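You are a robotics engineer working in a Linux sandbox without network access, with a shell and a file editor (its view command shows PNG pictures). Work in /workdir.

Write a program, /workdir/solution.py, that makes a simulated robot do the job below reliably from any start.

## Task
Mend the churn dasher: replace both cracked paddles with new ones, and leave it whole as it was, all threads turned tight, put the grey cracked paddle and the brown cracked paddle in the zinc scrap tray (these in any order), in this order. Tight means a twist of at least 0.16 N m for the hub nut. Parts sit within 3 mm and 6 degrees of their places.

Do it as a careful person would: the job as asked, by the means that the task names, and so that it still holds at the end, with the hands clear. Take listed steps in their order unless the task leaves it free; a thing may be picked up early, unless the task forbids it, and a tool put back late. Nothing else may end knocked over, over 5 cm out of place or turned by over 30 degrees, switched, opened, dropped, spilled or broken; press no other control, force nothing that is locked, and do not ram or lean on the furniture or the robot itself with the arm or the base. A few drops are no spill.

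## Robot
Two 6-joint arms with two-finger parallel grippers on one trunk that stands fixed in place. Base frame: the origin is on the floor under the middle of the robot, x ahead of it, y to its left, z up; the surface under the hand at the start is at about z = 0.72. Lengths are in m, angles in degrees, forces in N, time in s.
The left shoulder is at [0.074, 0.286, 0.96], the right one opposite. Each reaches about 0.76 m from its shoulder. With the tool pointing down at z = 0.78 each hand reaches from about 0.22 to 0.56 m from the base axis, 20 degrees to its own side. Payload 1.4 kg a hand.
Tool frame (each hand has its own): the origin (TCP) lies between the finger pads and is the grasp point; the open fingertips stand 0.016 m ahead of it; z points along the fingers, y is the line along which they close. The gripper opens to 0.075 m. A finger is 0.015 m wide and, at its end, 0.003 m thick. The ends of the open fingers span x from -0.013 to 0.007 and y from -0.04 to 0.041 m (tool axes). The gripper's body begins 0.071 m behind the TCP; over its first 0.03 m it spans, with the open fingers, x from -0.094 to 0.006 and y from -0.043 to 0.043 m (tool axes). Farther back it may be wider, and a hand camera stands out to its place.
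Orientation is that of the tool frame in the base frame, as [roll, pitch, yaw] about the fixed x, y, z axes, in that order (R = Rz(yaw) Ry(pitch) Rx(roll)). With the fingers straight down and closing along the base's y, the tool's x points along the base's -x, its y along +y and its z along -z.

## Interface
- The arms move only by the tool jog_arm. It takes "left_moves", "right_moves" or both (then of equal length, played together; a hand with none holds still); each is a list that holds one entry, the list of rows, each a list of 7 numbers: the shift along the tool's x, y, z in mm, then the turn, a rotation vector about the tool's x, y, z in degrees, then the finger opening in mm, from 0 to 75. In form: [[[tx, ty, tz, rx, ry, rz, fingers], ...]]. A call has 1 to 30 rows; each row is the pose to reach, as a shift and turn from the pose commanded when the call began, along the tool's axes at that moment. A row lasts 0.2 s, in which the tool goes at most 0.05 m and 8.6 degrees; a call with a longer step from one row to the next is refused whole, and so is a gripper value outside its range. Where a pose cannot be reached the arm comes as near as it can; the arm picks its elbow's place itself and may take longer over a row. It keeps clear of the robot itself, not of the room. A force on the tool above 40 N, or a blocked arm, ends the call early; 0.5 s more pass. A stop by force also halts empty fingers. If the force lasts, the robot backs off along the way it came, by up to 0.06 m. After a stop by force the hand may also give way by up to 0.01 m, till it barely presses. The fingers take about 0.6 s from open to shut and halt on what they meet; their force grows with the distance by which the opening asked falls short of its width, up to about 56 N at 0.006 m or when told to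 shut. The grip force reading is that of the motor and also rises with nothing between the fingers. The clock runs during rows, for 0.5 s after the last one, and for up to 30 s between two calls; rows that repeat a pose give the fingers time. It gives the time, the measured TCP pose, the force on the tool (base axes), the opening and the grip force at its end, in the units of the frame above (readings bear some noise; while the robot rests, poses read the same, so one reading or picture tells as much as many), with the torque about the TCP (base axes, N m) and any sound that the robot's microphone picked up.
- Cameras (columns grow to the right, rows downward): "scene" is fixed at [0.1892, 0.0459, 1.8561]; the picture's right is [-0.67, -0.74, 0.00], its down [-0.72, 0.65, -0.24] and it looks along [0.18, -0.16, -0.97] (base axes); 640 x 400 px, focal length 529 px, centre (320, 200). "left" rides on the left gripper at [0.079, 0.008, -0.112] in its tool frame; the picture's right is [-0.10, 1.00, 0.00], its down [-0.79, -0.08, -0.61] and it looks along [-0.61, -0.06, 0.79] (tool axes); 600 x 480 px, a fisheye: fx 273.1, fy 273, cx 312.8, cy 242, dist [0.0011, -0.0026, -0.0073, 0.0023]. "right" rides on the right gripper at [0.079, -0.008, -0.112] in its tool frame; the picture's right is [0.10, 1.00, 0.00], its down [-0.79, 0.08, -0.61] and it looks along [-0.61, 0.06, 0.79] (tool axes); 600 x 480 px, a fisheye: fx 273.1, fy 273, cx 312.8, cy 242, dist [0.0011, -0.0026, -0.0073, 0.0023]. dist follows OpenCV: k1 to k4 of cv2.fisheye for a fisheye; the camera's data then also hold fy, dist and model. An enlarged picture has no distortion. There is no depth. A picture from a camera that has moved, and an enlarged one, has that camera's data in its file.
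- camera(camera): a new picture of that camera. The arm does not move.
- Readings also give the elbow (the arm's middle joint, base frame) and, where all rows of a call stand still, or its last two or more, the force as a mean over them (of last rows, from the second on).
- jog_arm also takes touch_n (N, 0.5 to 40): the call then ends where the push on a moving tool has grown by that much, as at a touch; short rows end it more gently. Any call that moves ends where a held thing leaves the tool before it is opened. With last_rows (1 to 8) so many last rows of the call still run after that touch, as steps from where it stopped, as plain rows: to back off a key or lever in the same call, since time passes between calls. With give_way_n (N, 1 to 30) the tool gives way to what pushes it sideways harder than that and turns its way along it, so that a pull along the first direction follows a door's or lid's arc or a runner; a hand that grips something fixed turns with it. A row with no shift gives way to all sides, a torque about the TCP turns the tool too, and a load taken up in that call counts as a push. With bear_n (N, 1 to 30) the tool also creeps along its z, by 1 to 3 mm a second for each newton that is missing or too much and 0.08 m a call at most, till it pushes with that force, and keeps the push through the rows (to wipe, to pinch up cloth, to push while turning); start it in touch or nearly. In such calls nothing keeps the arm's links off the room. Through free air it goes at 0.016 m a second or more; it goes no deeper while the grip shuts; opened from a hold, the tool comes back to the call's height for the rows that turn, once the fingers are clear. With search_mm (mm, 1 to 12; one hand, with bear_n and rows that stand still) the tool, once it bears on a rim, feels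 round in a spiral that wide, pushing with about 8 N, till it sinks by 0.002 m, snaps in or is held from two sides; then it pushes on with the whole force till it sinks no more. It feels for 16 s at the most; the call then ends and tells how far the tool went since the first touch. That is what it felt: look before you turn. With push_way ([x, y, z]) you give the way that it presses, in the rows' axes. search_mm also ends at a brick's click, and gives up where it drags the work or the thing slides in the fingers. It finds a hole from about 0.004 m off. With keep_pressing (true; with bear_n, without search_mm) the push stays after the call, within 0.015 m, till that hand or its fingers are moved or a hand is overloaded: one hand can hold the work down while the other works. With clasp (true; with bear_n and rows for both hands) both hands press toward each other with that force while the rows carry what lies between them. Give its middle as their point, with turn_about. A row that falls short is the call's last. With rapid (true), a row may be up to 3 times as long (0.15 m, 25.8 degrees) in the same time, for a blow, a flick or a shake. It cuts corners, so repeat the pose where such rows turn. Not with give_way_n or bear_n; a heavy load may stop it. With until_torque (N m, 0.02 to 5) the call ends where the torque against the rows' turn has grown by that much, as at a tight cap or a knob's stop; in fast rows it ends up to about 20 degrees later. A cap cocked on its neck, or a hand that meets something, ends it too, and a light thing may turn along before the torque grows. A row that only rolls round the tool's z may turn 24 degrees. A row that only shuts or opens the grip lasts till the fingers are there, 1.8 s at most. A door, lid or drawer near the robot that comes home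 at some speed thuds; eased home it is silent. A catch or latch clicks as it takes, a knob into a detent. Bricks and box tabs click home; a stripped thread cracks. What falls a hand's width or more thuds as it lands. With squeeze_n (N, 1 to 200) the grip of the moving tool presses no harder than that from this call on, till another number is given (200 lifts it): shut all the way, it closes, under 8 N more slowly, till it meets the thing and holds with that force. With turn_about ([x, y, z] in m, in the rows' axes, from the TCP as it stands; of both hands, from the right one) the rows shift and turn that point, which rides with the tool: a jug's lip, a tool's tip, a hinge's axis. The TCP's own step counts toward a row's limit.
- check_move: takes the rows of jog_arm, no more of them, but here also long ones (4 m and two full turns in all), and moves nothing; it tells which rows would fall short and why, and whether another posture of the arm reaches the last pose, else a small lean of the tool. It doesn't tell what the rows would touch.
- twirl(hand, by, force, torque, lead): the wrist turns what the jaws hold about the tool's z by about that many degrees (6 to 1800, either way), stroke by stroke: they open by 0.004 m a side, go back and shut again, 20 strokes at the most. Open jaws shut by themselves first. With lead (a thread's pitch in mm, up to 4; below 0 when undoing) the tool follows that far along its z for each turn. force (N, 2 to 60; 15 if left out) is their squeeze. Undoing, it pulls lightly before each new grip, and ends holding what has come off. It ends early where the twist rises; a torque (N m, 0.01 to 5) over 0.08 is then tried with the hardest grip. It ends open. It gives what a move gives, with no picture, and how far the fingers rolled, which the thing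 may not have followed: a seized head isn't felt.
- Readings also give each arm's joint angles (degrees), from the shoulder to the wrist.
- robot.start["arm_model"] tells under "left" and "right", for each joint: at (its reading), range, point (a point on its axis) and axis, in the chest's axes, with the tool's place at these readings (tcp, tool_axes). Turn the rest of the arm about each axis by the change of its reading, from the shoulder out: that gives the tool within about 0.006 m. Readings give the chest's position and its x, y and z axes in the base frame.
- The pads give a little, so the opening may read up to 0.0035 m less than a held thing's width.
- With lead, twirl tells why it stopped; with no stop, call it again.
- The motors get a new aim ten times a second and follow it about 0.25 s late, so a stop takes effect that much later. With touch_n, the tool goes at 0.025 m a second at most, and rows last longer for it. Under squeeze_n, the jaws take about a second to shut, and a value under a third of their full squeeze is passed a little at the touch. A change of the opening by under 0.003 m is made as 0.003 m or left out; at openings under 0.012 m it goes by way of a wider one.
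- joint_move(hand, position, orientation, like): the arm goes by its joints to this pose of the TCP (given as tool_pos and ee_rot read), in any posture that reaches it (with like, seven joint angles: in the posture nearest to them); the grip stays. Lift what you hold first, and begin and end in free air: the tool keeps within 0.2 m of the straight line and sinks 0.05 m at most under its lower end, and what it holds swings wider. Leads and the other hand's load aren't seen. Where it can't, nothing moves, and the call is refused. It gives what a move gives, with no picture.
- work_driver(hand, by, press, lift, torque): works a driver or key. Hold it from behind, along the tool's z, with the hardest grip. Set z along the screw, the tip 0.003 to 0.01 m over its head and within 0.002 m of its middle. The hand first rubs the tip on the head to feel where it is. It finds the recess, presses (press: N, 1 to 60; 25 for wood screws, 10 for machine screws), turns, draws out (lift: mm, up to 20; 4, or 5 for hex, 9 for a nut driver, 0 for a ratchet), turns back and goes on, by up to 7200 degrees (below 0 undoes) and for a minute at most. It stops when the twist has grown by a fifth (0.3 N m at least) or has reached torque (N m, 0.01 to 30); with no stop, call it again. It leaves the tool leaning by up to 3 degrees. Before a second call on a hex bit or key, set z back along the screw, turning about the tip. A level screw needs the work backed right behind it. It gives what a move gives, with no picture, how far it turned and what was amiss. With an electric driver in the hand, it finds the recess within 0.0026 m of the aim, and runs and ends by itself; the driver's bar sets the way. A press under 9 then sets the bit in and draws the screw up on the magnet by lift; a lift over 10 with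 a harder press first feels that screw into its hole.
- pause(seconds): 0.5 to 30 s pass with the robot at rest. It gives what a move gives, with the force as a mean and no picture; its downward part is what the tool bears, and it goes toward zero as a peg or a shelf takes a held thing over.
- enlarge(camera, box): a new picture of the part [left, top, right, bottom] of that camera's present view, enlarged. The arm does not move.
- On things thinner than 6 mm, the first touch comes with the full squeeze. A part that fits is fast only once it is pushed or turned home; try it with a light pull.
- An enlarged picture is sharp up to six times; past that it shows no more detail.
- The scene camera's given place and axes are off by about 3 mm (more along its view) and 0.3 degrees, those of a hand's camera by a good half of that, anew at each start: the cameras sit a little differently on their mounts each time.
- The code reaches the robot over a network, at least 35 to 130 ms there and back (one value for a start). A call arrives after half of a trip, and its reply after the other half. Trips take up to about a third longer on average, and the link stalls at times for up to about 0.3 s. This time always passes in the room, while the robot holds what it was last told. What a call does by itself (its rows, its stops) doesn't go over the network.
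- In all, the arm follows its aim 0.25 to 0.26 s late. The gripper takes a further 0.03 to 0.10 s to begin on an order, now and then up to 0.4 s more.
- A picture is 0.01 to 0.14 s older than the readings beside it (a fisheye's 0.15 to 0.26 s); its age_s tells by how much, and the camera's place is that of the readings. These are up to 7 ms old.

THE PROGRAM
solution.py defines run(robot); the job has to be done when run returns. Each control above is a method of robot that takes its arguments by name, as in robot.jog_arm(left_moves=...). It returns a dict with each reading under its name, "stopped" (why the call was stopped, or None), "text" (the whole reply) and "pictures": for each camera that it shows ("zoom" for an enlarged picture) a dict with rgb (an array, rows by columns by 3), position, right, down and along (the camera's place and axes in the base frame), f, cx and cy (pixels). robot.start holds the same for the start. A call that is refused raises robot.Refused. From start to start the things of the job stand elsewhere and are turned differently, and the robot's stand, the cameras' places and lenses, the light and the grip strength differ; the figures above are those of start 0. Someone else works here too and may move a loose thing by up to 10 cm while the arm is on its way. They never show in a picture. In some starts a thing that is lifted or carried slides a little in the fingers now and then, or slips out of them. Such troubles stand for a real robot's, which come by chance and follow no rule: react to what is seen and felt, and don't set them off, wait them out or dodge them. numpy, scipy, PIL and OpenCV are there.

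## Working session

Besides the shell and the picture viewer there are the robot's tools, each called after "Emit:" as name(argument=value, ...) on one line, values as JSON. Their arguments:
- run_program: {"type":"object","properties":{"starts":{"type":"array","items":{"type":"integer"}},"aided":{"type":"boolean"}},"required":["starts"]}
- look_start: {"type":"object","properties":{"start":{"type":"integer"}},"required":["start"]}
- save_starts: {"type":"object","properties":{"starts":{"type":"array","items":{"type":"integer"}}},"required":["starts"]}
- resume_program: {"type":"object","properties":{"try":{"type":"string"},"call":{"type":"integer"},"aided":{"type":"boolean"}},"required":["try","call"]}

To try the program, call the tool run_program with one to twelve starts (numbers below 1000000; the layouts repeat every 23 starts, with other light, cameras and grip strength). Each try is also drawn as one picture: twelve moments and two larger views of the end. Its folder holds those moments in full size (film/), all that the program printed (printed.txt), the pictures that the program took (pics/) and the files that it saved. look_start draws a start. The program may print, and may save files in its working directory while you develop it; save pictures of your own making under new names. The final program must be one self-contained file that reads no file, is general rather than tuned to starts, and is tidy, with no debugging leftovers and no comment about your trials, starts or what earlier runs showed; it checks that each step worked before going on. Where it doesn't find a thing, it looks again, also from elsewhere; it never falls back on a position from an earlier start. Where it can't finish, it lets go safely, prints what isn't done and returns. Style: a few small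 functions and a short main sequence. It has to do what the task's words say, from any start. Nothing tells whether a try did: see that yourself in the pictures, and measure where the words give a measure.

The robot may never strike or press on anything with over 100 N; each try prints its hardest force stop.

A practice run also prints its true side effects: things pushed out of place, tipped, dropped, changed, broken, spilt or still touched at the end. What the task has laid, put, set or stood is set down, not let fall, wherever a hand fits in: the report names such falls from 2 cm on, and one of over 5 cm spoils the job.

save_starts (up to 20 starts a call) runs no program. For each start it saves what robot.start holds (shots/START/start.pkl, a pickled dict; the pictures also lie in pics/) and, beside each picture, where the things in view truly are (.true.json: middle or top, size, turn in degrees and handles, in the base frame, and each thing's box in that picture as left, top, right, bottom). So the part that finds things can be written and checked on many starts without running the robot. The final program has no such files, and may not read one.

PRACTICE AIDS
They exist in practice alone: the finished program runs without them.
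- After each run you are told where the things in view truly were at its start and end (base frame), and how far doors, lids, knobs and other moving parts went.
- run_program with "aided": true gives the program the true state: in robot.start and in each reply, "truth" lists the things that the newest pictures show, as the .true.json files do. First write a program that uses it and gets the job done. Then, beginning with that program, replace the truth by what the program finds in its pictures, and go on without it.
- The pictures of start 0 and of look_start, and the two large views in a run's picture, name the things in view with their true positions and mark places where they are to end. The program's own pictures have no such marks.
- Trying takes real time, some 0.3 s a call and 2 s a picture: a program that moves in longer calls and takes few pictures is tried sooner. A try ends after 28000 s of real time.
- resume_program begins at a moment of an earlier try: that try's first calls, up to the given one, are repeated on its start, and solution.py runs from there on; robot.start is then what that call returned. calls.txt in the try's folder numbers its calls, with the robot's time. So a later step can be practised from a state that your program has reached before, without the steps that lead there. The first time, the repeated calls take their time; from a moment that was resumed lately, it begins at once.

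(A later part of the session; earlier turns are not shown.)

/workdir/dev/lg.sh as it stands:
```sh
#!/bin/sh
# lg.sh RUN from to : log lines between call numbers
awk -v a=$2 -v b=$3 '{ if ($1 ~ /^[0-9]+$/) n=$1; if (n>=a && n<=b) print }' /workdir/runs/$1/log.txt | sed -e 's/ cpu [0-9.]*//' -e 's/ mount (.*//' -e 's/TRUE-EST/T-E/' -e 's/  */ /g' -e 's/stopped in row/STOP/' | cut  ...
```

View /workdir/v/a.jpg

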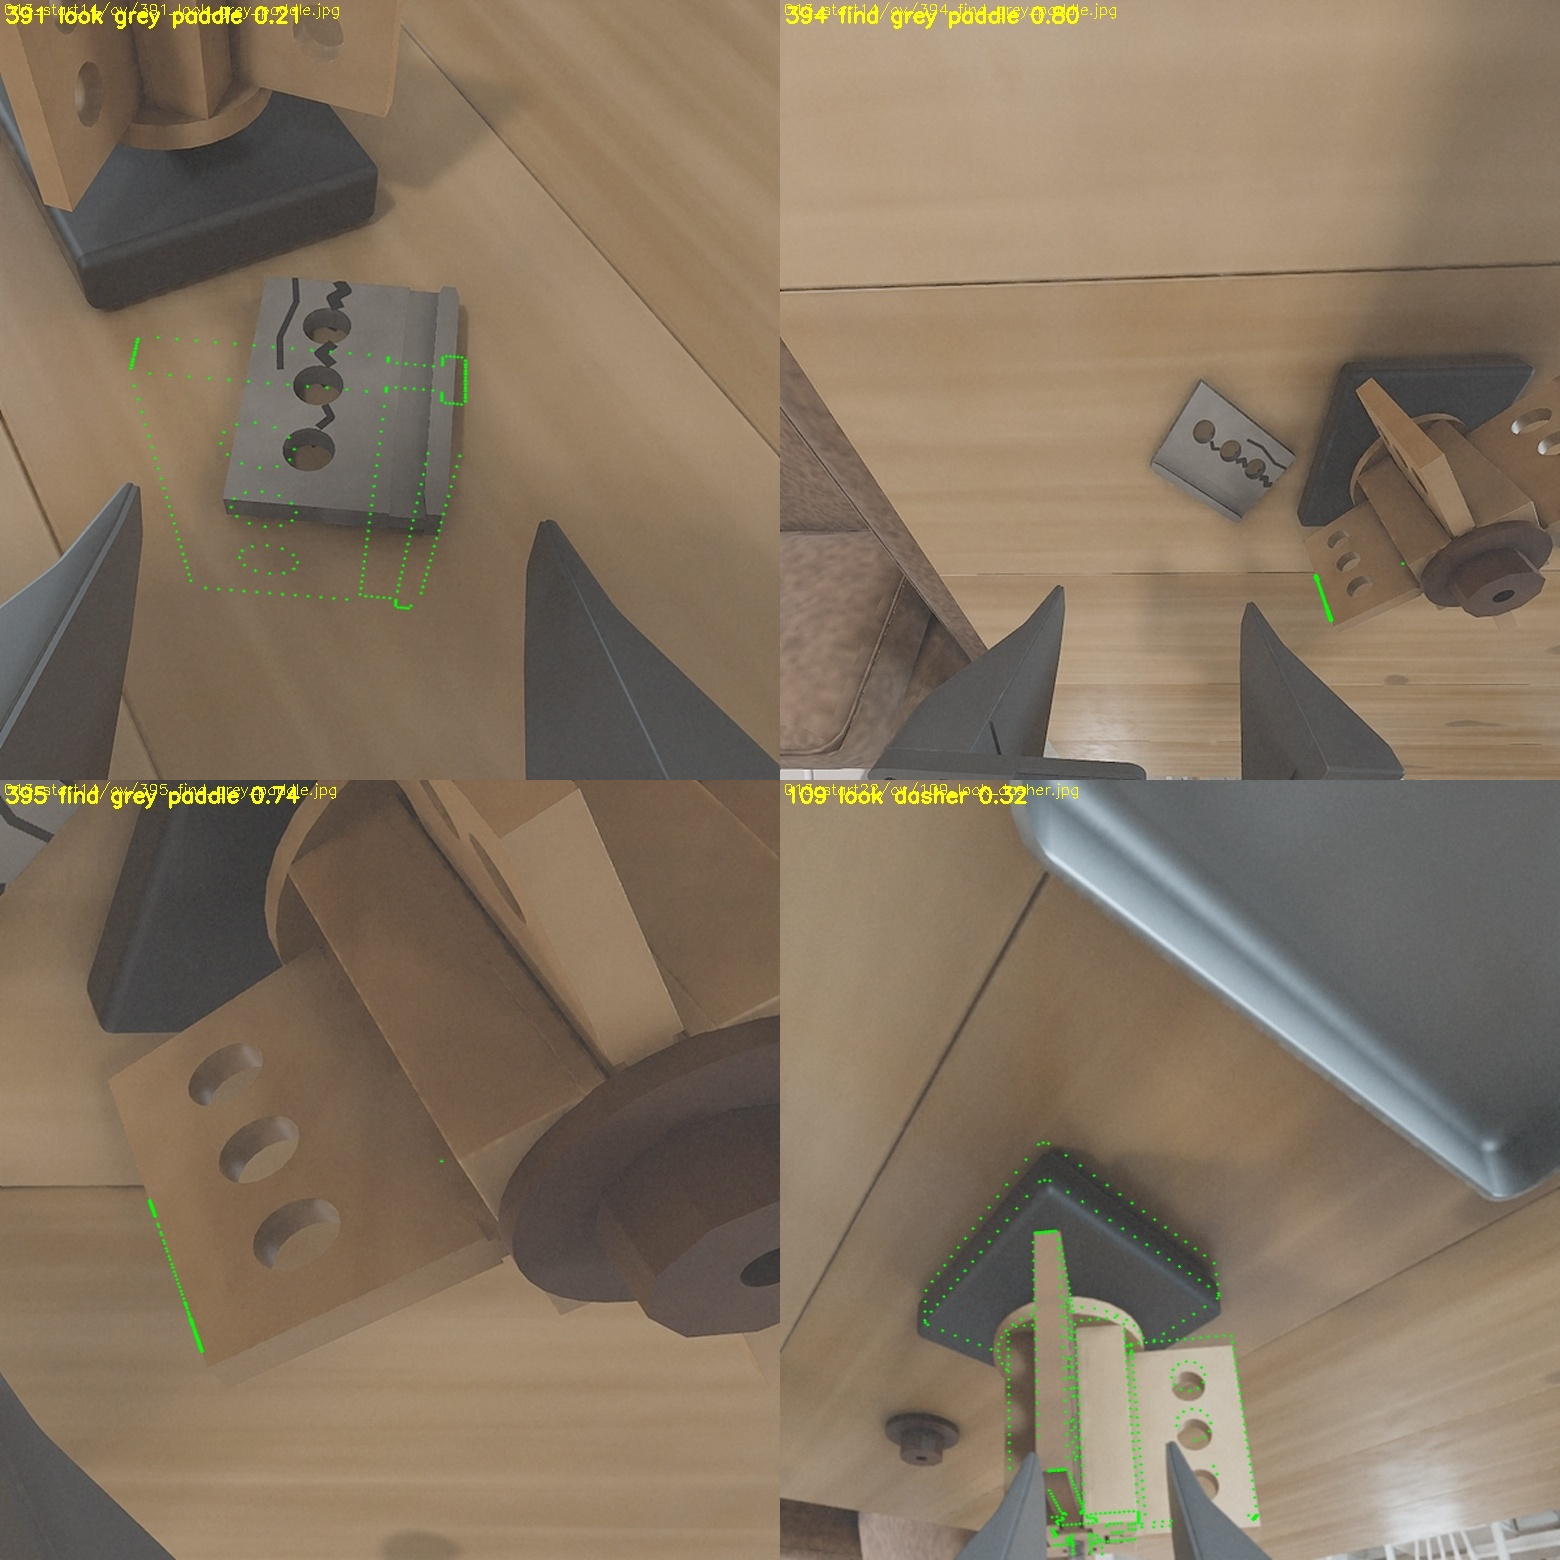

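```bash
cd /workdir/runs; /workdir/dev/lg.sh 013_start0 216 250 175 | grep -v "release<"; echo; /workdir/dev/lg.sh 013_start16 219 250 175| grep -v "release<"
```

```text
219 377.8 r move<enter<mate<screw_on_nut 4 [503.4 -225.6 896.5|-179.9 25.6 150.8] err (-1.2 1.1 -4.3|0.1 0.4 0.2) q [72.] F [3. 1. 5.] Mz -0.07 op 29.6 T-E [-4. 1. -0.] yaw -6
220 378.6 r move<enter<mate<screw_on_nut 1 [501.1 -228.1 896.8|-179.0 25.4 151.0] err (-3.5 -1.4 -4.0|-0.5 1.0 -0.0) q [72.] F [-2. -0. -2.] Mz -0.01 op 29.6 T-E [-4. 0. -0.] 
221 379.8 r enter<mate<screw_on_nut 2 [501.8 -228.0 895.9|-179.4 25.8 150.8] err (-2.7 -1.2 7.1|-0.4 0.4 -0.1) q [73.] F [-0. 0. 7.] Mz -0.05 op 29.6 T-E [-4. 0. 0.] yaw -62.0
222 382.0 r enter<mate<screw_on_nut 8 [506.5 -227.8 895.8|179.4 26.4 150.4] err (1.1 -0.2 6.0|0.2 -0.7 0.0) q [73.] F [-7. -2. 2.] Mz -0.03 op 29.6 T-E [-3. 2. 1.] yaw -62.0/1
223 385.4 r enter<mate<screw_on_nut 14 [507.2 -227.0 896.0|179.7 26.3 150.8] err (0.5 0.8 6.2|0.1 -0.4 0.4) q [73.] F [-4. -2. 2.] Mz -0.03 op 29.6 T-E [-4. 1. 0.] yaw -62.0/1
224 390.0 r enter<mate<screw_on_nut 20 [509.7 -225.1 896.2|178.8 26.5 150.4] err (1.6 2.8 6.4|0.7 -1.0 0.4) q [73.] F [-6. -3. 2.] Mz 0.05 op 29.6 T-E [-3. -0. 0.] yaw -62.0/1
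225 391.2 r mate<screw_on_nut 3 [508.7 -224.4 917.9|179.3 26.2 150.8] err (-1.0 0.7 -3.3|-0.2 0.4 0.2) q [69.] F [-2. -2. -2.] Mz 0.04 op 29.6 T-E [-4. -1. -0.] yaw -62.0/151 
!!! the hub nut does not go in
226 392.4 r travel<mate<screw_on_nut 3 [501.4 -225.8 914.2|-179.5 25.6 150.9] err (-3.1 0.9 -2.6|-0.3 0.6 0.0) q [70.] F [1. 0. 1.] Mz 0.04 op 29.6 T-E [-4. -2. 0.] yaw -62.0/
 LOOK dasher #228 [0.59 0.58 0.22] n714 d(0.2 0.1 0.1|-0.0 -0.0 0.0) T-E [-3. -1. -0.] yaw -90.0/1 tilt 0/0 off [ 0.1 1.1 -0.2 -0.6 0.7 -1.1]
 INSPECT hub nut #229 [0.48] n106 d(0.0 -0.1 -0.0|0.0 0.0 0.0) T-E [-4. -1. -1.] yaw -62.0/151 tilt 0/1 
230 397.0 r move<enter<mate<screw_on_nut 3 [502.7 -227.4 897.9|-179.6 25.5 150.7] err (-2.1 -0.8 -3.0|-0.1 0.6 -0.1) q [72.] F [0. 1. 1.] Mz 0.01 op 29.6 T-E [-4. 0. -0.] yaw 
231 397.8 r move<enter<mate<screw_on_nut 1 [504.4 -226.0 899.6|179.9 25.7 150.7] err (-0.3 0.6 -1.4|0.2 0.2 0.1) q [72.] F [ 3. -0. -1.] Mz -0.04 op 29.6 T-E [-4. -0. -0.] yaw
232 399.0 r enter<mate<screw_on_nut 3 [504.7 -226.0 895.6|-179.9 26.1 150.8] err (-0.0 0.6 6.6|-0.1 -0.1 0.1) q [73.] F [2. 2. 8.] Mz -0.02 op 29.6 T-E [-4. 0. 1.] yaw -62.0/1
233 401.2 r enter<mate<screw_on_nut 8 [504.7 -226.9 895.7|179.7 26.3 150.7] err (-0.9 0.5 5.8|0.1 -0.4 0.2) q [73.] F [-4. -0. 1.] Mz -0.05 op 29.6 T-E [-3. 1. 1.] yaw -62.0/1
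234 404.6 r enter<mate<screw_on_nut 14 [509.0 -225.6 896.0|179.3 26.2 150.5] err (2.0 2.0 6.1|0.4 -0.5 0.1) q [72.] F [-4. -2. 1.] Mz 0.02 op 29.6 T-E [-3. 1. 0.] yaw -62.0/15
235 409.2 r enter<mate<screw_on_nut 20 [508.9 -226.0 895.8|179.3 25.9 150.8] err (0.5 1.7 5.9|0.6 -0.3 0.4) q [72.] F [-5. -2. 1.] Mz 0.06 op 29.6 T-E [-3. 1. 1.] yaw -62.0/15
236 410.4 r mate<screw_on_nut 3 [507.8 -225.3 919.9|179.5 25.8 150.8] err (-1.1 0.7 -0.9|-0.1 0.2 -0.0) q [68.] F [-0. -1. -2.] Mz -0.02 op 29.6 T-E [-4. 0. -0.] yaw -62.0/151
!!! the hub nut does not go in
237 411.6 r travel<mate<screw_on_nut 3 [503.5 -225.1 916.1|-180.0 25.9 150.6] err (-1.3 1.3 -0.8|0.0 0.0 -0.0) q [70.] F [-1. -1. 0.] Mz 0.06 op 29.6 T-E [-4. 0. 0.] yaw -62.0
 LOOK dasher #239 [0.57 0.54] n730 d(-0.6 -0.8 0.2|0.0 0.1 0.0) T-E [-3. -0. -1.] yaw -90.0/1 tilt 0/0 off [ 0.1 1.1 -0.2 -0.7 0.7 -1.1]
 INSPECT hub nut #240 [0.5] n106 d(0.0 -0.0 -0.0|0.0 0.1 0.0) T-E [-4. 0. -0.] yaw -62.0/151 tilt 0/0 
241 416.1 r move<enter<mate<screw_on_nut 3 [503.3 -226.4 898.8|-179.5 25.8 150.7] err (-1.1 1.0 -2.3|-0.3 0.4 -0.1) q [72.] F [0. 0. 2.] Mz -0.02 op 29.6 T-E [-4. 1. -0.] yaw 
242 416.9 r move<enter<mate<screw_on_nut 1 [503.1 -226.5 897.3|-179.8 25.6 150.9] err (-1.3 0.9 -3.8|0.0 0.4 0.2) q [72.] F [ 2. 2. -0.] Mz -0.04 op 29.6 T-E [-3. 1. 0.] yaw -
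243 417.9 r enter<mate<screw_on_nut 2 [503.1 -226.5 895.7|-179.9 25.5 150.8] err (-1.3 0.9 6.7|0.1 0.4 0.1) q [73.] F [0. 1. 8.] Mz -0.05 op 29.6 T-E [-3. 1. 1.] yaw -62.0/151
244 420.1 r enter<mate<screw_on_nut 8 [505.5 -228.9 889.1|-179.9 26.1 150.6] err (0.2 -0.7 -0.9|-0.1 -0.1 -0.1) q [74.] F [-3. -0. -0.] Mz -0.02 op 29.8 T-E [-4. 1. 0.] yaw -6
245 421.1 r enter<mate<screw_on_nut 2 [505.4 -228.7 887.5|-179.8 26.0 150.8] err (-0.2 0.3 5.1|-0.1 0.0 0.1) q [74.] F [1. 2. 7.] Mz -0.02 op 29.6 T-E [-4. 1. 1.] yaw -62.0/15
 LOOK dasher #250 [0.56 0.29 0.26] n834 d(0.8 -0.4 -0.5|0.1 -0.1 -0.3) T-E [-3. 0. -0.] yaw -90.0/0 tilt 0/0 off [ 0.1 1.1 -0.2 -0.7 0.6 -1.1]
 GAUGE hub nut #251 [0.42 0.21 0.14] n126 d(0.2 -0.4 7.0|0.3 0.8 0.1) => 7.0 T-E [-3. 0. 1.] yaw -62.0/150 tilt 0/0 

222 388.8 r move<enter<mate<screw_on_nut 4 [453.8 -283.7 901.2|-180.0 17.9 -105.7] err (-1.9 0.4 -3.0|0.2 0.5 -0.0) q [71.] F [-1. 1. 0.] Mz -0.04 op 29.7 T-E [-2. -1. 1.] yaw
223 389.7 r move<enter<mate<screw_on_nut 1 [455.5 -284.2 901.6|-179.5 17.6 -105.5] err (-0.1 -0.0 -2.6|-0.3 0.1 -0.1) q [71.] F [-2. -0. -2.] Mz 0.00 op 29.7 T-E [-2. -2. 1.] 
224 391.0 r enter<mate<screw_on_nut 3 [456.7 -285.3 898.6|-179.1 18.1 -105.6] err (1.1 -1.2 6.4|0.1 -0.4 -0.2) q [72.] F [ 1. -1. 9.] Mz 0.00 op 29.5 T-E [-2. -1. 1.] yaw 73.0
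225 393.2 r enter<mate<screw_on_nut 8 [456.9 -283.7 898.8|-179.0 18.0 -105.2] err (0.3 1.3 5.6|-0.0 -0.4 0.2) q [71.] F [-1. -1. 4.] Mz 0.01 op 29.5 T-E [-2. -2. 1.] yaw 73.0/
226 396.7 r enter<mate<screw_on_nut 14 [457.3 -284.8 898.6|-179.4 18.4 -105.4] err (-0.5 0.4 5.4|0.5 -0.2 0.1) q [71.] F [-4. -1. 3.] Mz 0.06 op 29.5 T-E [-1. -1. 1.] yaw 73.0
227 401.3 r enter<mate<screw_on_nut 20 [457.8 -284.9 899.0|-179.5 18.0 -105.7] err (-1.5 0.5 5.8|0.2 0.0 -0.2) q [71.] F [-4. 0. 1.] Mz 0.04 op 29.5 T-E [-2. -1. 1.] yaw 73.0/
228 402.6 r mate<screw_on_nut 3 [458.3 -284.9 919.6|-179.7 17.7 -105.7] err (0.5 -0.0 -4.4|-0.3 0.3 0.1) q [66.] F [-0. -0. -2.] Mz 0.06 op 29.5 T-E [-2. -1. 1.] yaw 73.0/-106
!!! the hub nut does not go in
229 403.7 r travel<mate<screw_on_nut 2 [455.4 -284.3 916.5|-179.4 17.9 -105.6] err (-0.3 -0.1 -3.7|0.0 -0.0 -0.1) q [68.] F [-3. -1. 0.] Mz 0.00 op 29.5 T-E [-2. -1. 1.] yaw 7
 LOOK dasher #231 [0.68 0.31 0.26] n773 d(-0.2 -0.7 -0.0|0.0 0.0 0.0) T-E [-2. 1. -0.] yaw -90.0/-1 tilt 0/0 off [ 0.3 1. -0. -4.4 1.9 -0.6]
 INSPECT hub nut #232 [0.5] n105 d(0.1 0.0 -0.0|0.0 0.1 0.0) T-E [-2. -1. 1.] yaw 73.0/-106 tilt 0/0 
233 408.5 r move<enter<mate<screw_on_nut 3 [455.0 -283.3 900.5|179.6 17.6 -105.7] err (-0.6 1.6 -3.6|0.0 1.0 0.0) q [70.] F [-2. -1. 0.] Mz 0.01 op 29.5 T-E [-2. -2. 1.] yaw 7
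234 409.4 r move<enter<mate<screw_on_nut 1 [455.0 -285.0 899.3|-179.8 17.5 -105.3] err (-0.6 -0.2 -4.8|-0.2 0.5 0.3) q [71.] F [ 5. -0. 0.] Mz -0.04 op 29.5 T-E [-2. -1. 2.] y
235 410.4 r enter<mate<screw_on_nut 2 [455.7 -286.1 898.5|-179.5 17.9 -105.6] err (0.1 -1.2 6.3|0.1 0.1 -0.1) q [71.] F [4. 0. 5.] Mz 0.02 op 29.5 T-E [-2. -0. 1.] yaw 73.0/-1
236 412.6 r enter<mate<screw_on_nut 8 [455.5 -284.7 899.0|-179.2 17.7 -105.5] err (-0.9 1.0 5.8|-0.2 -0.1 -0.1) q [72.] F [-3. 0. 3.] Mz 0.01 op 29.5 T-E [-2. -1. 1.] yaw 73.0
237 416.1 r enter<mate<screw_on_nut 14 [456.7 -285.3 899.1|-179.9 18.5 -105.7] err (-1.0 0.7 6.0|0.8 0.2 -0.1) q [71.] F [-3. -2. 3.] Mz 0.03 op 29.5 T-E [-3. -1. 1.] yaw 73.0
238 420.7 r enter<mate<screw_on_nut 20 [456.9 -285.4 898.7|-179.8 18.0 -105.6] err (-2.4 0.6 5.6|0.3 0.3 -0.0) q [70.] F [-6. -1. 2.] Mz 0.05 op 29.5 T-E [-2. -1. 1.] yaw 73.0
239 421.9 r mate<screw_on_nut 3 [456.6 -285.8 920.9|179.7 17.7 -105.8] err (-0.3 -0.4 -2.9|-0.1 0.5 -0.0) q [66.] F [-0. -1. -2.] Mz 0.03 op 29.5 T-E [-2. -1. 1.] yaw 73.0/-10
!!! the hub nut does not go in
240 423.0 r travel<mate<screw_on_nut 2 [456.3 -286.2 917.3|-179.6 17.5 -105.5] err (0.7 -1.3 -2.8|-0.3 0.3 -0.0) q [68.] F [-1. -1. 1.] Mz 0.03 op 29.5 T-E [-2. -1. 1.] yaw 73
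 LOOK dasher #242 [0.69 0.31] n761 d(-0.1 0.7 0.2|0.1 -0.0 0.0) T-E [-2. 0. -0.] yaw -90.0/-0 tilt 0/0 off [ 0.3 1.1 -0. -4.5 1.9 -0.7]
 INSPECT hub nut #243 [0.51 0.5 ] n105 d(0.0 -0.0 -0.0|0.0 -0.0 0.0) T-E [-3. -1. 1.] yaw 73.0/-106 tilt 0/0 
244 427.7 r move<enter<mate<screw_on_nut 3 [456.5 -284.8 901.6|-179.7 17.8 -105.4] err (0.9 -0.4 -2.7|-0.0 0.3 0.0) q [70.] F [-0. -0. 2.] Mz 0.02 op 29.5 T-E [-2. -0. 1.] yaw
245 428.5 r move<enter<mate<screw_on_nut 1 [454.9 -284.3 900.4|-179.7 18.0 -105.4] err (-0.8 0.1 -3.9|0.2 0.2 0.1) q [71.] F [ 5. -1. 0.] Mz -0.01 op 29.5 T-E [-2. -1. 0.] yaw
246 429.6 r enter<mate<screw_on_nut 2 [454.3 -284.4 898.7|-179.6 17.9 -105.7] err (-1.4 0.0 6.4|0.1 0.2 -0.2) q [72.] F [ 2. -1. 8.] Mz 0.11 op 29.5 T-E [-2. -1. 1.] yaw 73.0/
247 431.8 r enter<mate<screw_on_nut 8 [456.0 -284.0 890.6|179.8 18.0 -105.3] err (-0.5 1.2 -2.7|0.3 0.7 0.3) q [71.] F [-3. -0. 1.] Mz -0.02 op 29.5 T-E [-2. -0. 1.] yaw 74.0/
248 432.7 r enter<mate<screw_on_nut 1 [455.9 -283.8 890.5|-179.6 18.1 -105.8] err (0.2 0.1 4.9|0.3 0.1 -0.3) q [73.] F [ 4. -1. 4.] Mz 0.02 op 29.5 T-E [-2. -0. 1.] yaw 73.0/-
```

```bash
cd /workdir/runs; for s in 0 2 3 5 7 11 13 14 16 17 20; do echo "== $s"; grep -E "tighten<|stroke<tighten|GAUGE hub" 013_start$s/log.txt | grep -vE "reach_nut" | awk '/stroke<tighten/{match($0,/Mz [-0-9.]+/); m=substr($0,RSTART+3,RLENGTH-3); s=($0 ~ /stopped/)?"!":""; printf "%s%s ", m, s; next} /GAUGE/{match($0,/=> [-0-9.]+/); printf "[g%s] ", substr($0,RSTART+3,RLENGTH-3); next} {match($0,/Mz [-0-9.]+/); m=substr($0,RSTART+3,RLENGTH-3); match($0,/yaw [-0-9.]+/); printf "%s:%s(%s) ", substr($4,1,2), m, substr($0,RSTART+4,RLENGTH-4)}'; echo; done
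```

```text
== 0
[g-1.1] [g7.0] [g6.3] -0.04 0.09 -0.08 0.11 -0.03 0.05 -0.06 0.07 -0.05 0.07 -0.05 0.04 -0.04 0.08 -0.05 0.10 -0.02 0.10 -0.07 0.08 -0.08 0.06 -0.07 0.08 -0.08 0.08 -0.07 0.03 -0.06 0.08 fi:0.05(-104.0) ba:0.08(-104.0) [g-1.0] fi:-0.03(-103.0) ti:0.08(-110.0) ti:0.08(-114.0) ti:0.03(-118.0) ti:0.08(-122.0) ti:0.06(-126.0) ti:0.05(-130.0) ti:0.02(-134.0) ti:0.06(-138.0) ti:0.07(-142.0) ti:0.07(-146.0) ti:-0.01(-150.0) ti:0.07(-154.0) ti:0.08(-158.0) ti:0.11(-161.0) ti:0.10(-165.0) ti:0.10(-169.0) fi:-0.01(-170.0) ba:0.04(-170.0) [g-1.2] -0.02 -0.08! fi:0.00(115.0) ba:-0.02(115.0) [g-0.5] fi:0.03(115.0) ti:0.44(110.0) ti:0.48(108.0) ti:0.55(104.0) fi:0.08(106.0) ba:0.03(106.0) 
== 2
[g-1.5] [g6.6] [g5.5] -0.08 0.08 -0.01 0.10 -0.05 0.04 -0.06 0.10 -0.01 0.05 -0.04 0.12 -0.02 0.10 -0.04 0.08 -0.05 -0.05 0.08 -0.01 0.07 -0.04 0.09 -0.01 0.00 0.07 fi:-0.01(87.0) ba:0.02(87.0) [g-1.8] fi:-0.05(87.0) ti:0.07(79.0) ti:0.09(75.0) ti:0.07(71.0) ti:0.08(67.0) ti:0.11(63.0) ti:0.04(59.0) ti:0.05(55.0) ti:0.09(51.0) ti:0.09(47.0) ti:0.07(43.0) ti:0.08(39.0) ti:0.08(35.0) ti:0.09(32.0) ti:0.05(28.0) ti:0.06(24.0) ti:0.07(19.0) fi:0.03(19.0) ba:0.05(19.0) [g-1.5] fi:-0.03(19.0) ba:0.01(19.0) [g-1.7] fi:-0.02(19.0) ti:0.09(11.0) ti:0.08(8.0) ti:0.08(4.0) ti:0.02(0.0) ti:0.05(-4.0) ti:0.07(-8.0) ti:0.06(-12.0) ti:0.05(-16.0) ti:0.07(-20.0) ti:0.06(-24.0) ti:0.03(-28.0) ti:0.01(-31.0) ti:0.05(-36.0) ti:-0.01(-39.0) ti:0.07(-43.0) ti:0.06(-47.0) fi:0.06(-47.0) ba:0.02(-47.0) [g-1.3] -0.05 -0.08! fi:-0.03(-82.0) ba:-0.01(-82.0) [g-0.5] fi:-0.05(-82.0) ti:0.42(-82.0) ti:0.70(-82.0) fi:0.03(-82.0) ba:0.05(-82.0) 
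== 3
[g-1.0] [g6.4] [g6.2] -0.08 0.07 -0.05 0.07 -0.05 0.08 -0.04 0.08 -0.07 0.07 -0.04 0.09 -0.06 0.13 -0.04 0.07 -0.05 0.02 -0.09 0.09 -0.05 0.13 -0.05 0.09 -0.07 -0.01! fi:0.02(37.0) ba:0.07(37.0) [g-0.7] fi:-0.03(37.0) ti:0.26(37.0) ti:0.59(37.0) fi:0.08(37.0) ba:0.03(37.0) 
== 5
[g-1.2] [g6.1] [g6.4] -0.06 0.08 -0.02 0.06 -0.06 0.11 -0.06 0.05 -0.03 0.07 -0.03 0.03 -0.04 0.09 -0.04 0.07 -0.05 0.08 0.01 0.05 -0.06 0.09 -0.06 0.05 -0.04 0.06 -0.09 0.04 -0.03 -0.06! fi:-0.03(99.0) ba:0.07(99.0) [g-0.7] fi:0.01(99.0) ti:0.35(98.0) ti:0.16(98.0) ti:0.08(98.0) ti:0.40(98.0) ti:0.67(98.0) fi:0.04(98.0) ba:0.04(98.0) 
== 7
[g-0.7] 
== 11
[g-0.7] [g7.1] [g6.2] -0.04 0.04 -0.03 0.08 -0.05 0.09 -0.06 0.10 -0.06 0.03 -0.08 0.07 -0.05 0.05 -0.06 0.07 -0.04 0.10 -0.07 0.10 -0.06 0.08 -0.05 -0.03 0.10 -0.06 0.07 -0.06 0.10 -0.09 0.07 -0.10 0.05 0.06 -0.04 0.08 -0.08 0.07 -0.06 0.10 -0.09 0.09 -0.02 0.14 fi:0.03(126.0) ba:0.02(126.0) [g-1.3] fi:0.06(126.0) ti:0.10(119.0) ti:0.06(114.0) ti:0.12(110.0) ti:0.06(107.0) ti:0.07(103.0) ti:0.04(99.0) ti:0.05(94.0) ti:0.09(90.0) ti:0.09(86.0) ti:0.11(83.0) ti:0.11(78.0) ti:0.14(75.0) ti:0.51(75.0) fi:0.06(75.0) ba:0.02(75.0) 
== 13
[g-0.9] [g5.9] [g6.2] -0.03 0.09 -0.07 0.09 -0.08 0.09 -0.06 0.09 -0.07 0.09 -0.09 0.09 -0.07 0.09 -0.07 0.09 -0.07 0.10 -0.05 0.08 -0.11 0.11 -0.06 0.07 -0.06 0.08 -0.01 0.05 -0.07 0.14 -0.08 0.14 -0.04 0.03 -0.06 0.11 -0.07 0.05 -0.05 0.10 -0.07 0.06 -0.05 0.06 -0.08 0.08 -0.05 0.10 -0.07 0.07 fi:0.06(159.0) ba:0.03(159.0) [g-1.0] fi:-0.04(159.0) ti:0.05(152.0) ti:0.05(148.0) ti:0.09(144.0) ti:0.04(140.0) ti:0.09(136.0) ti:0.04(132.0) ti:0.06(128.0) ti:0.07(124.0) ti:0.07(121.0) ti:0.07(117.0) ti:0.12(113.0) ti:0.07(109.0) ti:0.05(105.0) ti:0.00(102.0) ti:0.08(98.0) ti:0.03(94.0) fi:-0.02(94.0) ba:0.03(94.0) [g-0.7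] -0.07 -0.07! fi:-0.06(83.0) ba:-0.06(83.0) [g-0.5] fi:-0.02(83.0) ti:0.06(76.0) ti:0.02(72.0) ti:0.12(68.0) ti:0.22(66.0) ti:0.05(66.0) ti:0.31(66.0) ti:0.64(66.0) fi:0.07(66.0) ba:0.04(66.0) 
== 14
[g-1.0] [g6.0] [g5.9] -0.07 0.08 -0.08 0.02 0.12 -0.04 0.08 -0.05 0.08 -0.01 0.08 -0.06 0.06 -0.01 0.09 -0.03 0.06 -0.01 0.10 -0.05 0.08 -0.02 0.12 -0.04 0.10 -0.02 0.09 -0.07 0.08 -0.06 0.10 -0.02 0.11 -0.05 0.06 -0.01 0.09 -0.02 0.08 -0.06 0.09 -0.08 0.09 -0.05 0.07 fi:0.04(-58.0) ba:0.05(-58.0) [g-1.2] fi:-0.02(-58.0) ti:0.09(-66.0) ti:0.08(-69.0) ti:0.09(-73.0) ti:0.06(-77.0) ti:0.07(-81.0) ti:0.12(-85.0) ti:0.08(-89.0) ti:0.07(-94.0) ti:0.06(-98.0) ti:0.11(-101.0) ti:0.03(-105.0) ti:0.04(-109.0) ti:0.05(-113.0) ti:0.10(-117.0) ti:0.06(-121.0) ti:0.09(-125.0) fi:0.03(-126.0) ba:0.01(-126.0) [g-1.0] -0.04 -0.08! fi:0.01(152.0) ba:0.03(152.0) [g-0.3] fi:0.01(152.0) ti:0.56(152.0) fi:0.03(152.0) ba:0.04(152.0) 
== 16
[g-1.4] [g5.8] [g5.2] -0.02 0.08 -0.04 0.08 0.01 0.07 -0.05 0.06 -0.01 0.11 -0.03 0.08 0.00 0.09 -0.04 0.10 -0.06 0.01 -0.05 0.07 -0.03 0.05 fi:0.07(-99.0) ba:0.03(-99.0) [g-0.6] fi:0.05(-99.0) ti:0.09(-106.0) ti:0.11(-110.0) ti:0.09(-115.0) ti:0.03(-119.0) ti:0.09(-123.0) ti:0.07(-127.0) ti:0.11(-131.0) ti:0.11(-135.0) ti:0.09(-139.0) ti:0.09(-143.0) ti:0.09(-147.0) ti:0.10(-151.0) ti:0.06(-155.0) ti:0.05(-160.0) ti:0.08(-164.0) ti:0.09(-168.0) fi:0.04(-168.0) ba:0.00(-168.0) [g-1.3] -0.04 0.06 fi:0.05(14.0) ba:0.07(14.0) [g-1.3] fi:0.01(14.0) ti:0.10(7.0) ti:0.07(3.0) ti:0.08(-1.0) ti:0.07(-5.0) ti:0.07(-9.0) ti:0.07(-13.0) ti:0.02(-17.0) ti:0.09(-21.0) ti:0.10(-25.0) ti:0.07(-30.0) ti:0.04(-34.0) ti:0.07(-37.0) ti:0.09(-42.0) ti:0.06(-46.0) ti:0.09(-50.0) ti:0.04(-54.0) fi:0.05(-54.0) ba:0.04(-54.0) [g-1.1] -0.07 -0.11! fi:-0.06(-104.0) ba:-0.03(-104.0) [g-0.6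] fi:0.05(-104.0) ti:0.07(-111.0) ti:0.09(-115.0) ti:0.14(-119.0) ti:0.12(-123.0) ti:0.18(-127.0) ti:0.22(-130.0) ti:0.27(-134.0) ti:0.29(-138.0) ti:0.33(-141.0) ti:0.72(-143.0) fi:0.07(-143.0) ba:0.05(-143.0) 
== 17
[g-1.4] [g6.0] [g5.3] -0.04 0.07 -0.03 0.09 -0.03 0.11 -0.04 0.06 -0.03 0.09 -0.10 0.07 -0.01 0.05 -0.05 0.05 -0.08 0.09 -0.06 0.06 -0.05 0.09 -0.04 0.06 -0.05 0.00 -0.06 0.06 -0.07 0.07 -0.04 0.09 -0.04 0.06 -0.02 0.08 fi:0.01(-95.0) ba:0.05(-95.0) [g-1.4] fi:0.03(-96.0) ti:0.04(-103.0) ti:0.07(-107.0) ti:0.05(-111.0) ti:0.06(-115.0) ti:0.09(-119.0) ti:0.13(-123.0) ti:0.04(-127.0) ti:0.08(-132.0) ti:0.03(-135.0) ti:0.04(-139.0) ti:0.08(-144.0) ti:0.06(-147.0) ti:0.04(-152.0) ti:0.08(-155.0) ti:0.06(-159.0) ti:0.08(-164.0) fi:-0.02(-164.0) ba:0.05(-164.0) [g-1.3] 0.00 0.07 fi:0.01(87.0) ba:0.03(87.0) [g-1.6] fi:0.03(86.0) ti:0.06(79.0) ti:0.08(75.0) ti:0.05(71.0) ti:0.01(67.0) ti:0.05(63.0) ti:0.05(59.0) ti:0.09(55.0) ti:-0.01(51.0) ti:0.11(47.0) ti:0.08(43.0) ti:0.05(39.0) ti:0.03(35.0) ti:0.03(31.0) ti:0.06(27.0) ti:0.05(23.0) ti:0.05(19.0) fi:0.01(19.0) ba:-0.02(19.0) [g-1.7] fi:0.03(19.0) ba:0.00(19.0) [g-1.4] fi:0.00(19.0) ti:0.03(12.0) ti:0.00(8.0) ti:0.06(4.0) ti:0.06(0.0) ti:0.06(-4.0) ti:0.03(-8.0) ti:0.04(-12.0) ti:0.07(-16.0) ti:0.05(-19.0) ti:0.05(-24.0) ti:0.06(-27.0) ti:0.09(-31.0) ti:0.08(-35.0) ti:0.09(-39.0) ti:0.08(-43.0) ti:0.02(-47.0) fi:0.05(-47.0) ba:0.02(-47.0) [g-1.6] fi:0.02(-47.0) ba:-0.01(-47.0) [g-1.6] fi:0.02(-47.0) ti:0.11(-54.0) ti:0.08(-58.0) ti:0.05(-62.0) ti:0.05(-66.0) ti:0.05(-70.0) ti:0.09(-74.0) ti:0.07(-77.0) ti:0.03(-82.0) ti:0.08(-85.0) ti:0.05(-89.0) ti:0.04(-93.0) ti:0.03(-97.0) ti:0.11(-100.0) ti:0.04(-103.0) ti:0.09(-106.0) ti:0.18(-110.0) fi:0.04(-110.0) ba:0.01(-110.0) 
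== 20
[g-1.0] [g6.5] [g6.5] -0.05 0.10 -0.08 0.11 -0.07 0.12 -0.06 0.11 -0.07 0.10 -0.06 0.09 -0.04 0.09 0.00 0.12 -0.07 0.10 -0.08 0.08 -0.10 0.12 -0.08 0.06 -0.08 0.10 -0.06 0.04 -0.03 0.11 -0.05 0.08 -0.02 0.08 -0.07 0.07 fi:0.03(-159.0) ba:0.04(-159.0) [g-0.2] fi:0.02(-159.0) ti:0.10(-166.0) ti:0.14(-170.0) ti:0.02(-174.0) ti:0.10(-178.0) ti:0.15(178.0) ti:0.20(174.0) ti:0.20(171.0) ti:0.23(166.0) ti:0.19(163.0) ti:0.35(159.0) ti:0.31(155.0) ti:0.41(152.0) ti:0.55(149.0) fi:0.06(149.0) ba:0.05(149.0) 
```

```bash
cd /workdir; grep -l search_mm dev/*.py dev/old/*/*.py runs/*/solution.py 2>/dev/null; grep -h search_mm runs/*/calls.txt | head -5 | cut -c1-300; tail -5 runs/013_start17/log.txt | cut -c1-200; grep -n "=====" runs/013_start17/log.txt; ls -la runs/013_start{3,5,7}/log.txt; tail -3 runs/013_start17/calls.txt | cut -c1-200
```

```text
dev/old/v2/p3_arm.py
dev/old/v3/p3_arm.py
runs/011_start11/solution.py
runs/011_start3/solution.py
runs/012_start11/solution.py
runs/012_start19/solution.py
runs/012_start3/solution.py
runs/012_start6/solution.py
425 698.1 r fingers<tighten<screw_on_nut 1 [557.0 -329.1 875.2|180.0 17.8 109.1] err (0.9 -2.2 -2.3|-0.2 0.2 0.3) q [34.] F [ 3. -0.  0.] Mz 0.04 op 59.8   TRUE-EST [-3. -0. -1.] yaw -110.0/0 tilt 0/0
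426 699.5 r back_off<tighten<screw_on_nut 4 [552.0 -317.0 923.2|-179.9 17.9 109.1] err (-0.0 -2.3 0.5|-0.1 0.1 -0.0) q [22.] F [-5. -1. -1.] Mz 0.01 op 59.8   TRUE-EST [-3. -0. -1.] yaw -110.0/0 tilt 
427 701.6 r travel<reach_nut<tighten<screw_on_ 7 [542.0 -329.9 923.0|179.7 17.9 177.4] err (0.0 -0.8 -1.6|0.1 0.0 0.4) q [45.] F [6. 1. 2.] Mz -0.03 op 59.8   TRUE-EST [-3. -0. -1.] yaw -110.0/0 tilt 
  LOOK dasher  raised TRUE-EST [-3. -0.  0.] yaw -90.0/0 tilt 0/0 cpu 0.0 off [-0.2  1.7 -0.5 -1.1 -1.6  0.6] mount (0.4 1.2 2.1|0.5 -0.0 -0.1)
end at 427 of 428 (pause)
1:===== pick_out_cracked at call 2
12:===== take_off_nut at call 23
79:===== take_out 0 at call 93
96:===== take_out 1 at call 113
113:===== fit_new 0 at call 133
157:===== fit_new 1 at call 186
197:===== screw_on_nut at call 233
-rw-r--r-- 1 agent agent 46165 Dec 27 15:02 runs/013_start3/log.txt
-rw-r--r-- 1 agent agent 48275 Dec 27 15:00 runs/013_start5/log.txt
-rw-r--r-- 1 agent agent 40528 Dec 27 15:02 runs/013_start7/log.txt
425 698.1 s jog_arm
426 699.5 s jog_arm
427 701.6 s jog_arm
```

```bash
cd /workdir/runs; /workdir/dev/lg.sh 013_start11 125 165 185 | grep -v "release<"; echo ======; /workdir/dev/lg.sh 013_start13 83 100 185| grep -v "release<"
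```

```text
127 254.4 r travel<set_down<take_out 16 [514.0 -418.9 843.2|179.1 32.4 149.4] err (2.4 -0.9 17.4|-0.3 -1.9 -0.1) q [82.] F [1. 0. 2.] Mz -0.02 op 0.0 STOP 16 (right hand): the held thin
128 256.6 r travel<overlook<outlooks<find 5 [519.1 -422.5 922.6|180.0 15.4 166.3] err (0.8 -1.5 2.6|-0.0 -0.4 0.1) q [34.] F [-3. 1. -1.] Mz -0.07 op 75.0 
 FIND brown paddle #130 [0.75 0.51 0.46] n136 d(119.9 28.1 0.3|0.1 -0.1 18.0) #131 [0.75 0.36 0.32] n136 d(-4.1 -1.2 1.7|0.4 -0.0 -0.1) T-E [-108. 17. 83.] yaw 45.0/-162 tilt 1/90 [695.
===== fit_new 0 at call 131
132 269.7 r withdraw<travel<overlook<study<fit 10 [241.4 -498.6 979.2|179.7 -0.0 150.1] err (1.4 1.4 -0.8|0.3 -0.1 0.1) q [81.] F [ 2. -1. 2.] Mz -0.02 op 75.0 
133 273.6 l travel<overlook<study<fit_new 16 [539.2 212.5 869.7|179.9 15.0 124.8] err (-1.9 -1.0 -1.8|0.1 -0.1 -0.0) q [44.] F [-9. 1. -2.] Mz 0.02 op 75.0 
 LOOK paddle rest #135 [0.64 0.36 0.22] n674 d(-21.4 24.6 -1.1|-1.5 4.3 7.6) T-E [ 2. -3. 0.] yaw -59.0/33 tilt 0/0 off [-0.3 1. -0. -3.2 -1.4 3.2]
136 278.4 l travel<overlook<study<fit_new 8 [533.5 238.6 870.1|179.7 15.2 -141.8] err (-1.0 -1.0 -1.4|0.3 0.0 -0.1) q [42.] F [ 2. -1. 0.] Mz -0.01 op 75.0 
 LOOK paddle rest #138 [0.64] n775 d(0.9 -4.4 -0.0|-0.3 -0.4 0.0) T-E [-0. -0. 0.] yaw -59.0/32 tilt 0/0 off [-0.3 1.1 -0. -3. -1.4 3.5]
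139 282.9 l travel<pick<fit_new 4 [537.9 203.1 852.3|179.7 19.8 -148.1] err (-2.6 -1.5 -2.3|0.2 0.4 -0.2) q [49.] F [0. 0. 0.] Mz 0.01 op 35.9 
 LOOK paddle rest #141 [0.63 0.62 0.51] n733 d(-1.5 -0.7 -0.8|0.0 0.1 -0.1) T-E [1. 1. 1.] yaw -59.0/31 tilt 0/0 off [-0.3 1. -0.1 -2.7 -1.3 4.2]
 LOOK new paddle #142 [0.64 0.63 0.33] n239 d(0.2 0.2 0.2|0.1 -0.2 0.1) T-E [1. 1. 1.] yaw 31.0/32 tilt 0/0 
143 287.4 l move<pick<fit_new 3 [543.0 207.9 828.4|179.3 20.1 -149.0] err (-3.8 -0.1 -2.3|0.4 0.4 -0.3) q [50.] F [-5. 0. 1.] Mz 0.08 op 35.9 
144 288.6 l move<pick<fit_new 3 [550.6 211.3 805.7|179.6 20.0 -148.9] err (-3.6 -1.3 -1.7|0.2 0.4 -0.3) q [50.] F [-4. 0. -0.] Mz 0.05 op 35.9 
145 289.4 l move<pick<fit_new 1 [551.3 211.3 805.8|179.9 20.0 -148.8] err (-2.9 -1.3 -1.5|-0.1 0.3 -0.3) q [50.] F [-4. 0. 0.] Mz 0.04 op 35.9 
146 290.6 l fingers<pick<fit_new 1 [551.6 211.5 805.9|179.9 20.1 -148.6] err (-2.6 -1.0 -1.4|-0.0 0.2 -0.2) q [50.] F [-5. 1. 0.] Mz 0.02 op 8.0 
147 292.4 l pick<fit_new 6 [547.9 210.8 849.4|179.5 19.5 -148.9] err (-3.7 -0.7 -6.5|0.0 0.7 -0.1) q [44.] F [-4. 2. -2.] Mz 0.01 op 8.0 T-E [1. 3. 0.] yaw 31.0/31 tilt 1/1
 INSPECT new paddle #149 [0.74 0.53 0.43] n151 d(1.2 1.0 -0.3|-0.1 -0.1 0.3) T-E [-0. 2. 1.] yaw 31.0/32 tilt 1/0 
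150 296.9 l travel<set_down<fit_new 11 [335.6 177.0 821.6|-179.5 19.4 89.9] err (-4.1 1.7 -3.2|0.3 0.6 -0.0) q [109.] F [0. 0. 1.] Mz 0.04 op 8.0 T-E [1. 0. 1.] yaw -90.0/-90 tilt 1/1
 INSPECT new paddle #152 [0.69 0.63 0.4 ] n152 d(-0.1 0.0 0.0|-0.0 -0.0 -0.2) T-E [1. 1. 2.] yaw -91.0/-90 tilt 1/1 
153 299.7 l move<set_down<fit_new 2 [334.8 176.8 802.7|-179.1 19.6 90.3] err (-5.0 1.5 -4.1|0.1 0.9 0.1) q [111.] F [-0. -1. 1.] Mz -0.02 op 8.0 T-E [ 1. -1. 2.] yaw -90.0/-90 tilt 0/1
154 301.0 l set_down<fit_new 3 [331.3 178.2 793.1|-178.7 19.5 90.6] err (-8.5 3.0 5.2|0.2 1.3 0.3) q [112.] F [-2. 2. 10.] Mz -0.04 op 8.0 T-E [ 0. -0. 2.] yaw -90.0/-90 tilt 1/1
 LOOK new paddle #159 [0.81 0.48] n180 d(-1.0 -0.8 0.1|-0.7 -0.3 -0.5) T-E [1. 1. 2.] yaw -90.0/-90 tilt 0/1 
160 309.3 l withdraw<travel<pick<fit_new 12 [239.4 499.5 981.2|179.5 0.2 -150.2] err (-0.6 -0.5 1.2|0.5 0.1 -0.2) q [79.] F [-1. -1. -2.] Mz -0.05 op 35.9 
161 315.6 r travel<pick<fit_new 26 [328.7 152.6 838.8|178.9 29.8 -90.4] err (-2.3 3.8 0.9|0.2 -0.0 0.3) q [52.] F [-4. -4. 0.] Mz -0.03 op 35.9 
 LOOK new paddle #163 [0.69 0.23 0.22] n296 d(-6.2 6.5 3.5|0.6 -0.7 0.4) T-E [ 7. -6. -2.] yaw -90.0/-90 tilt 0/0 
164 318.7 r move<pick<fit_new 3 [324.9 168.7 820.9|179.7 30.5 -90.0] err (1.0 1.6 1.5|0.3 -0.0 -0.1) q [51.] F [-2. -5. 1.] Mz 0.05 op 35.9 
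165 319.9 r move<pick<fit_new 3 [322.4 180.2 799.0|179.7 30.3 -89.6] err (-1.4 0.5 1.2|0.1 -0.1 0.3) q [48.] F [-2. -4. 0.] Mz 0.03 op 35.9 
======
85 173.8 r travel<set_down<take_off_nut 13 [519.0 -318.5 797.9|-177.9 13.3 -119.8] err (4.2 -2.5 20.2|0.1 -2.3 -0.3) q [65.] F [1. 0. 1.] Mz -0.05 op 0.0 STOP 12 (right hand): the held 
86 176.2 r travel<overlook<outlooks<find 6 [519.9 -318.1 917.8|-179.9 15.2 177.7] err (-0.4 -0.7 -2.2|-0.1 -0.2 0.0) q [50.] F [-1. 0. -1.] Mz 0.03 op 75.0 
 FIND hub nut #88 [0.69 0.17 0.16] n136 d(0.3 0.0 -0.4|-0.1 0.5 0.2) #89 [0.62 0.6 ] n136 d(-0.0 -0.0 -0.4|-0.1 0.0 -8.3) T-E [0. 1. 0.] yaw -130.0/-126 tilt 0/0 [537.7 -316.2 720.0|0.0
===== take_out 0 at call 89
90 181.5 r travel<pick<take_out 7 [452.3 -181.7 879.1|180.0 29.9 -135.0] err (-0.7 1.4 -4.0|-0.0 0.1 0.0) q [93.] F [2. 0. 2.] Mz -0.03 op 35.9 
 LOOK dasher #92 [0.71 0.7 0.34] n793 d(1.7 2.1 -0.8|0.3 -0.2 0.2) T-E [-3. -1. -0.] yaw -90.0/-0 tilt 0/0 off [ 0.1 1.4 0.3 -1.4 1.7 2.7]
 LOOK grey paddle #93 [0.9 0.71] n249 d(-0.1 -0.4 0.6|0.2 -0.2 0.1) T-E [-3. -1. 0.] yaw -135.0/-135 tilt 1/0 
94 186.2 r move<pick<take_out 3 [463.4 -173.2 859.7|179.5 29.9 -135.2] err (-0.4 -0.2 -1.8|0.0 0.5 0.1) q [92.] F [-4. -2. -0.] Mz 0.05 op 35.9 
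95 187.4 r move<pick<take_out 3 [472.6 -163.9 839.4|179.8 30.1 -135.2] err (-0.1 0.2 -0.4|0.1 0.2 0.0) q [91.] F [-2. -1. -1.] Mz -0.02 op 35.9 
96 188.4 r fingers<pick<take_out 1 [474.4 -162.5 839.8|-180.0 30.5 -135.3] err (1.7 1.6 -0.0|0.1 -0.2 -0.2) q [91.] F [-2. -1. 0.] Mz 0.03 op 8.0 
97 191.5 r pick<take_out 12 [473.8 -166.4 947.0|179.9 30.3 -135.7] err (-0.5 -4.0 -2.8|-0.1 0.2 -0.4) q [77.] F [-2. 0. -4.] Mz -0.02 op 8.0 T-E [-5. 0. -0.] yaw -135.0/-136 tilt 0/0
 INSPECT grey paddle #99 [0.64 0.57 0.54] n191 d(-0.6 -0.2 -0.2|0.1 0.0 0.1) T-E [-4. 0. -1.] yaw -135.0/-135 tilt 0/0 
100 196.8 r travel<set_down<take_out 15 [333.0 -106.0 821.7|-179.4 29.8 150.1] err (-5.9 -1.3 -4.4|-0.2 0.5 -0.1) q [107.] F [-1. -2. 0.] Mz 0.07 op 8.0 T-E [-3. -2. -4.] yaw 150.0/150 
 INSPECT grey paddle #102 [0.73 0.61 0.57] n205 d(-1.5 0.9 -2.6|0.2 0.2 -0.4) T-E [-1. -2. -0.] yaw 150.0/150 tilt 1/1 
```

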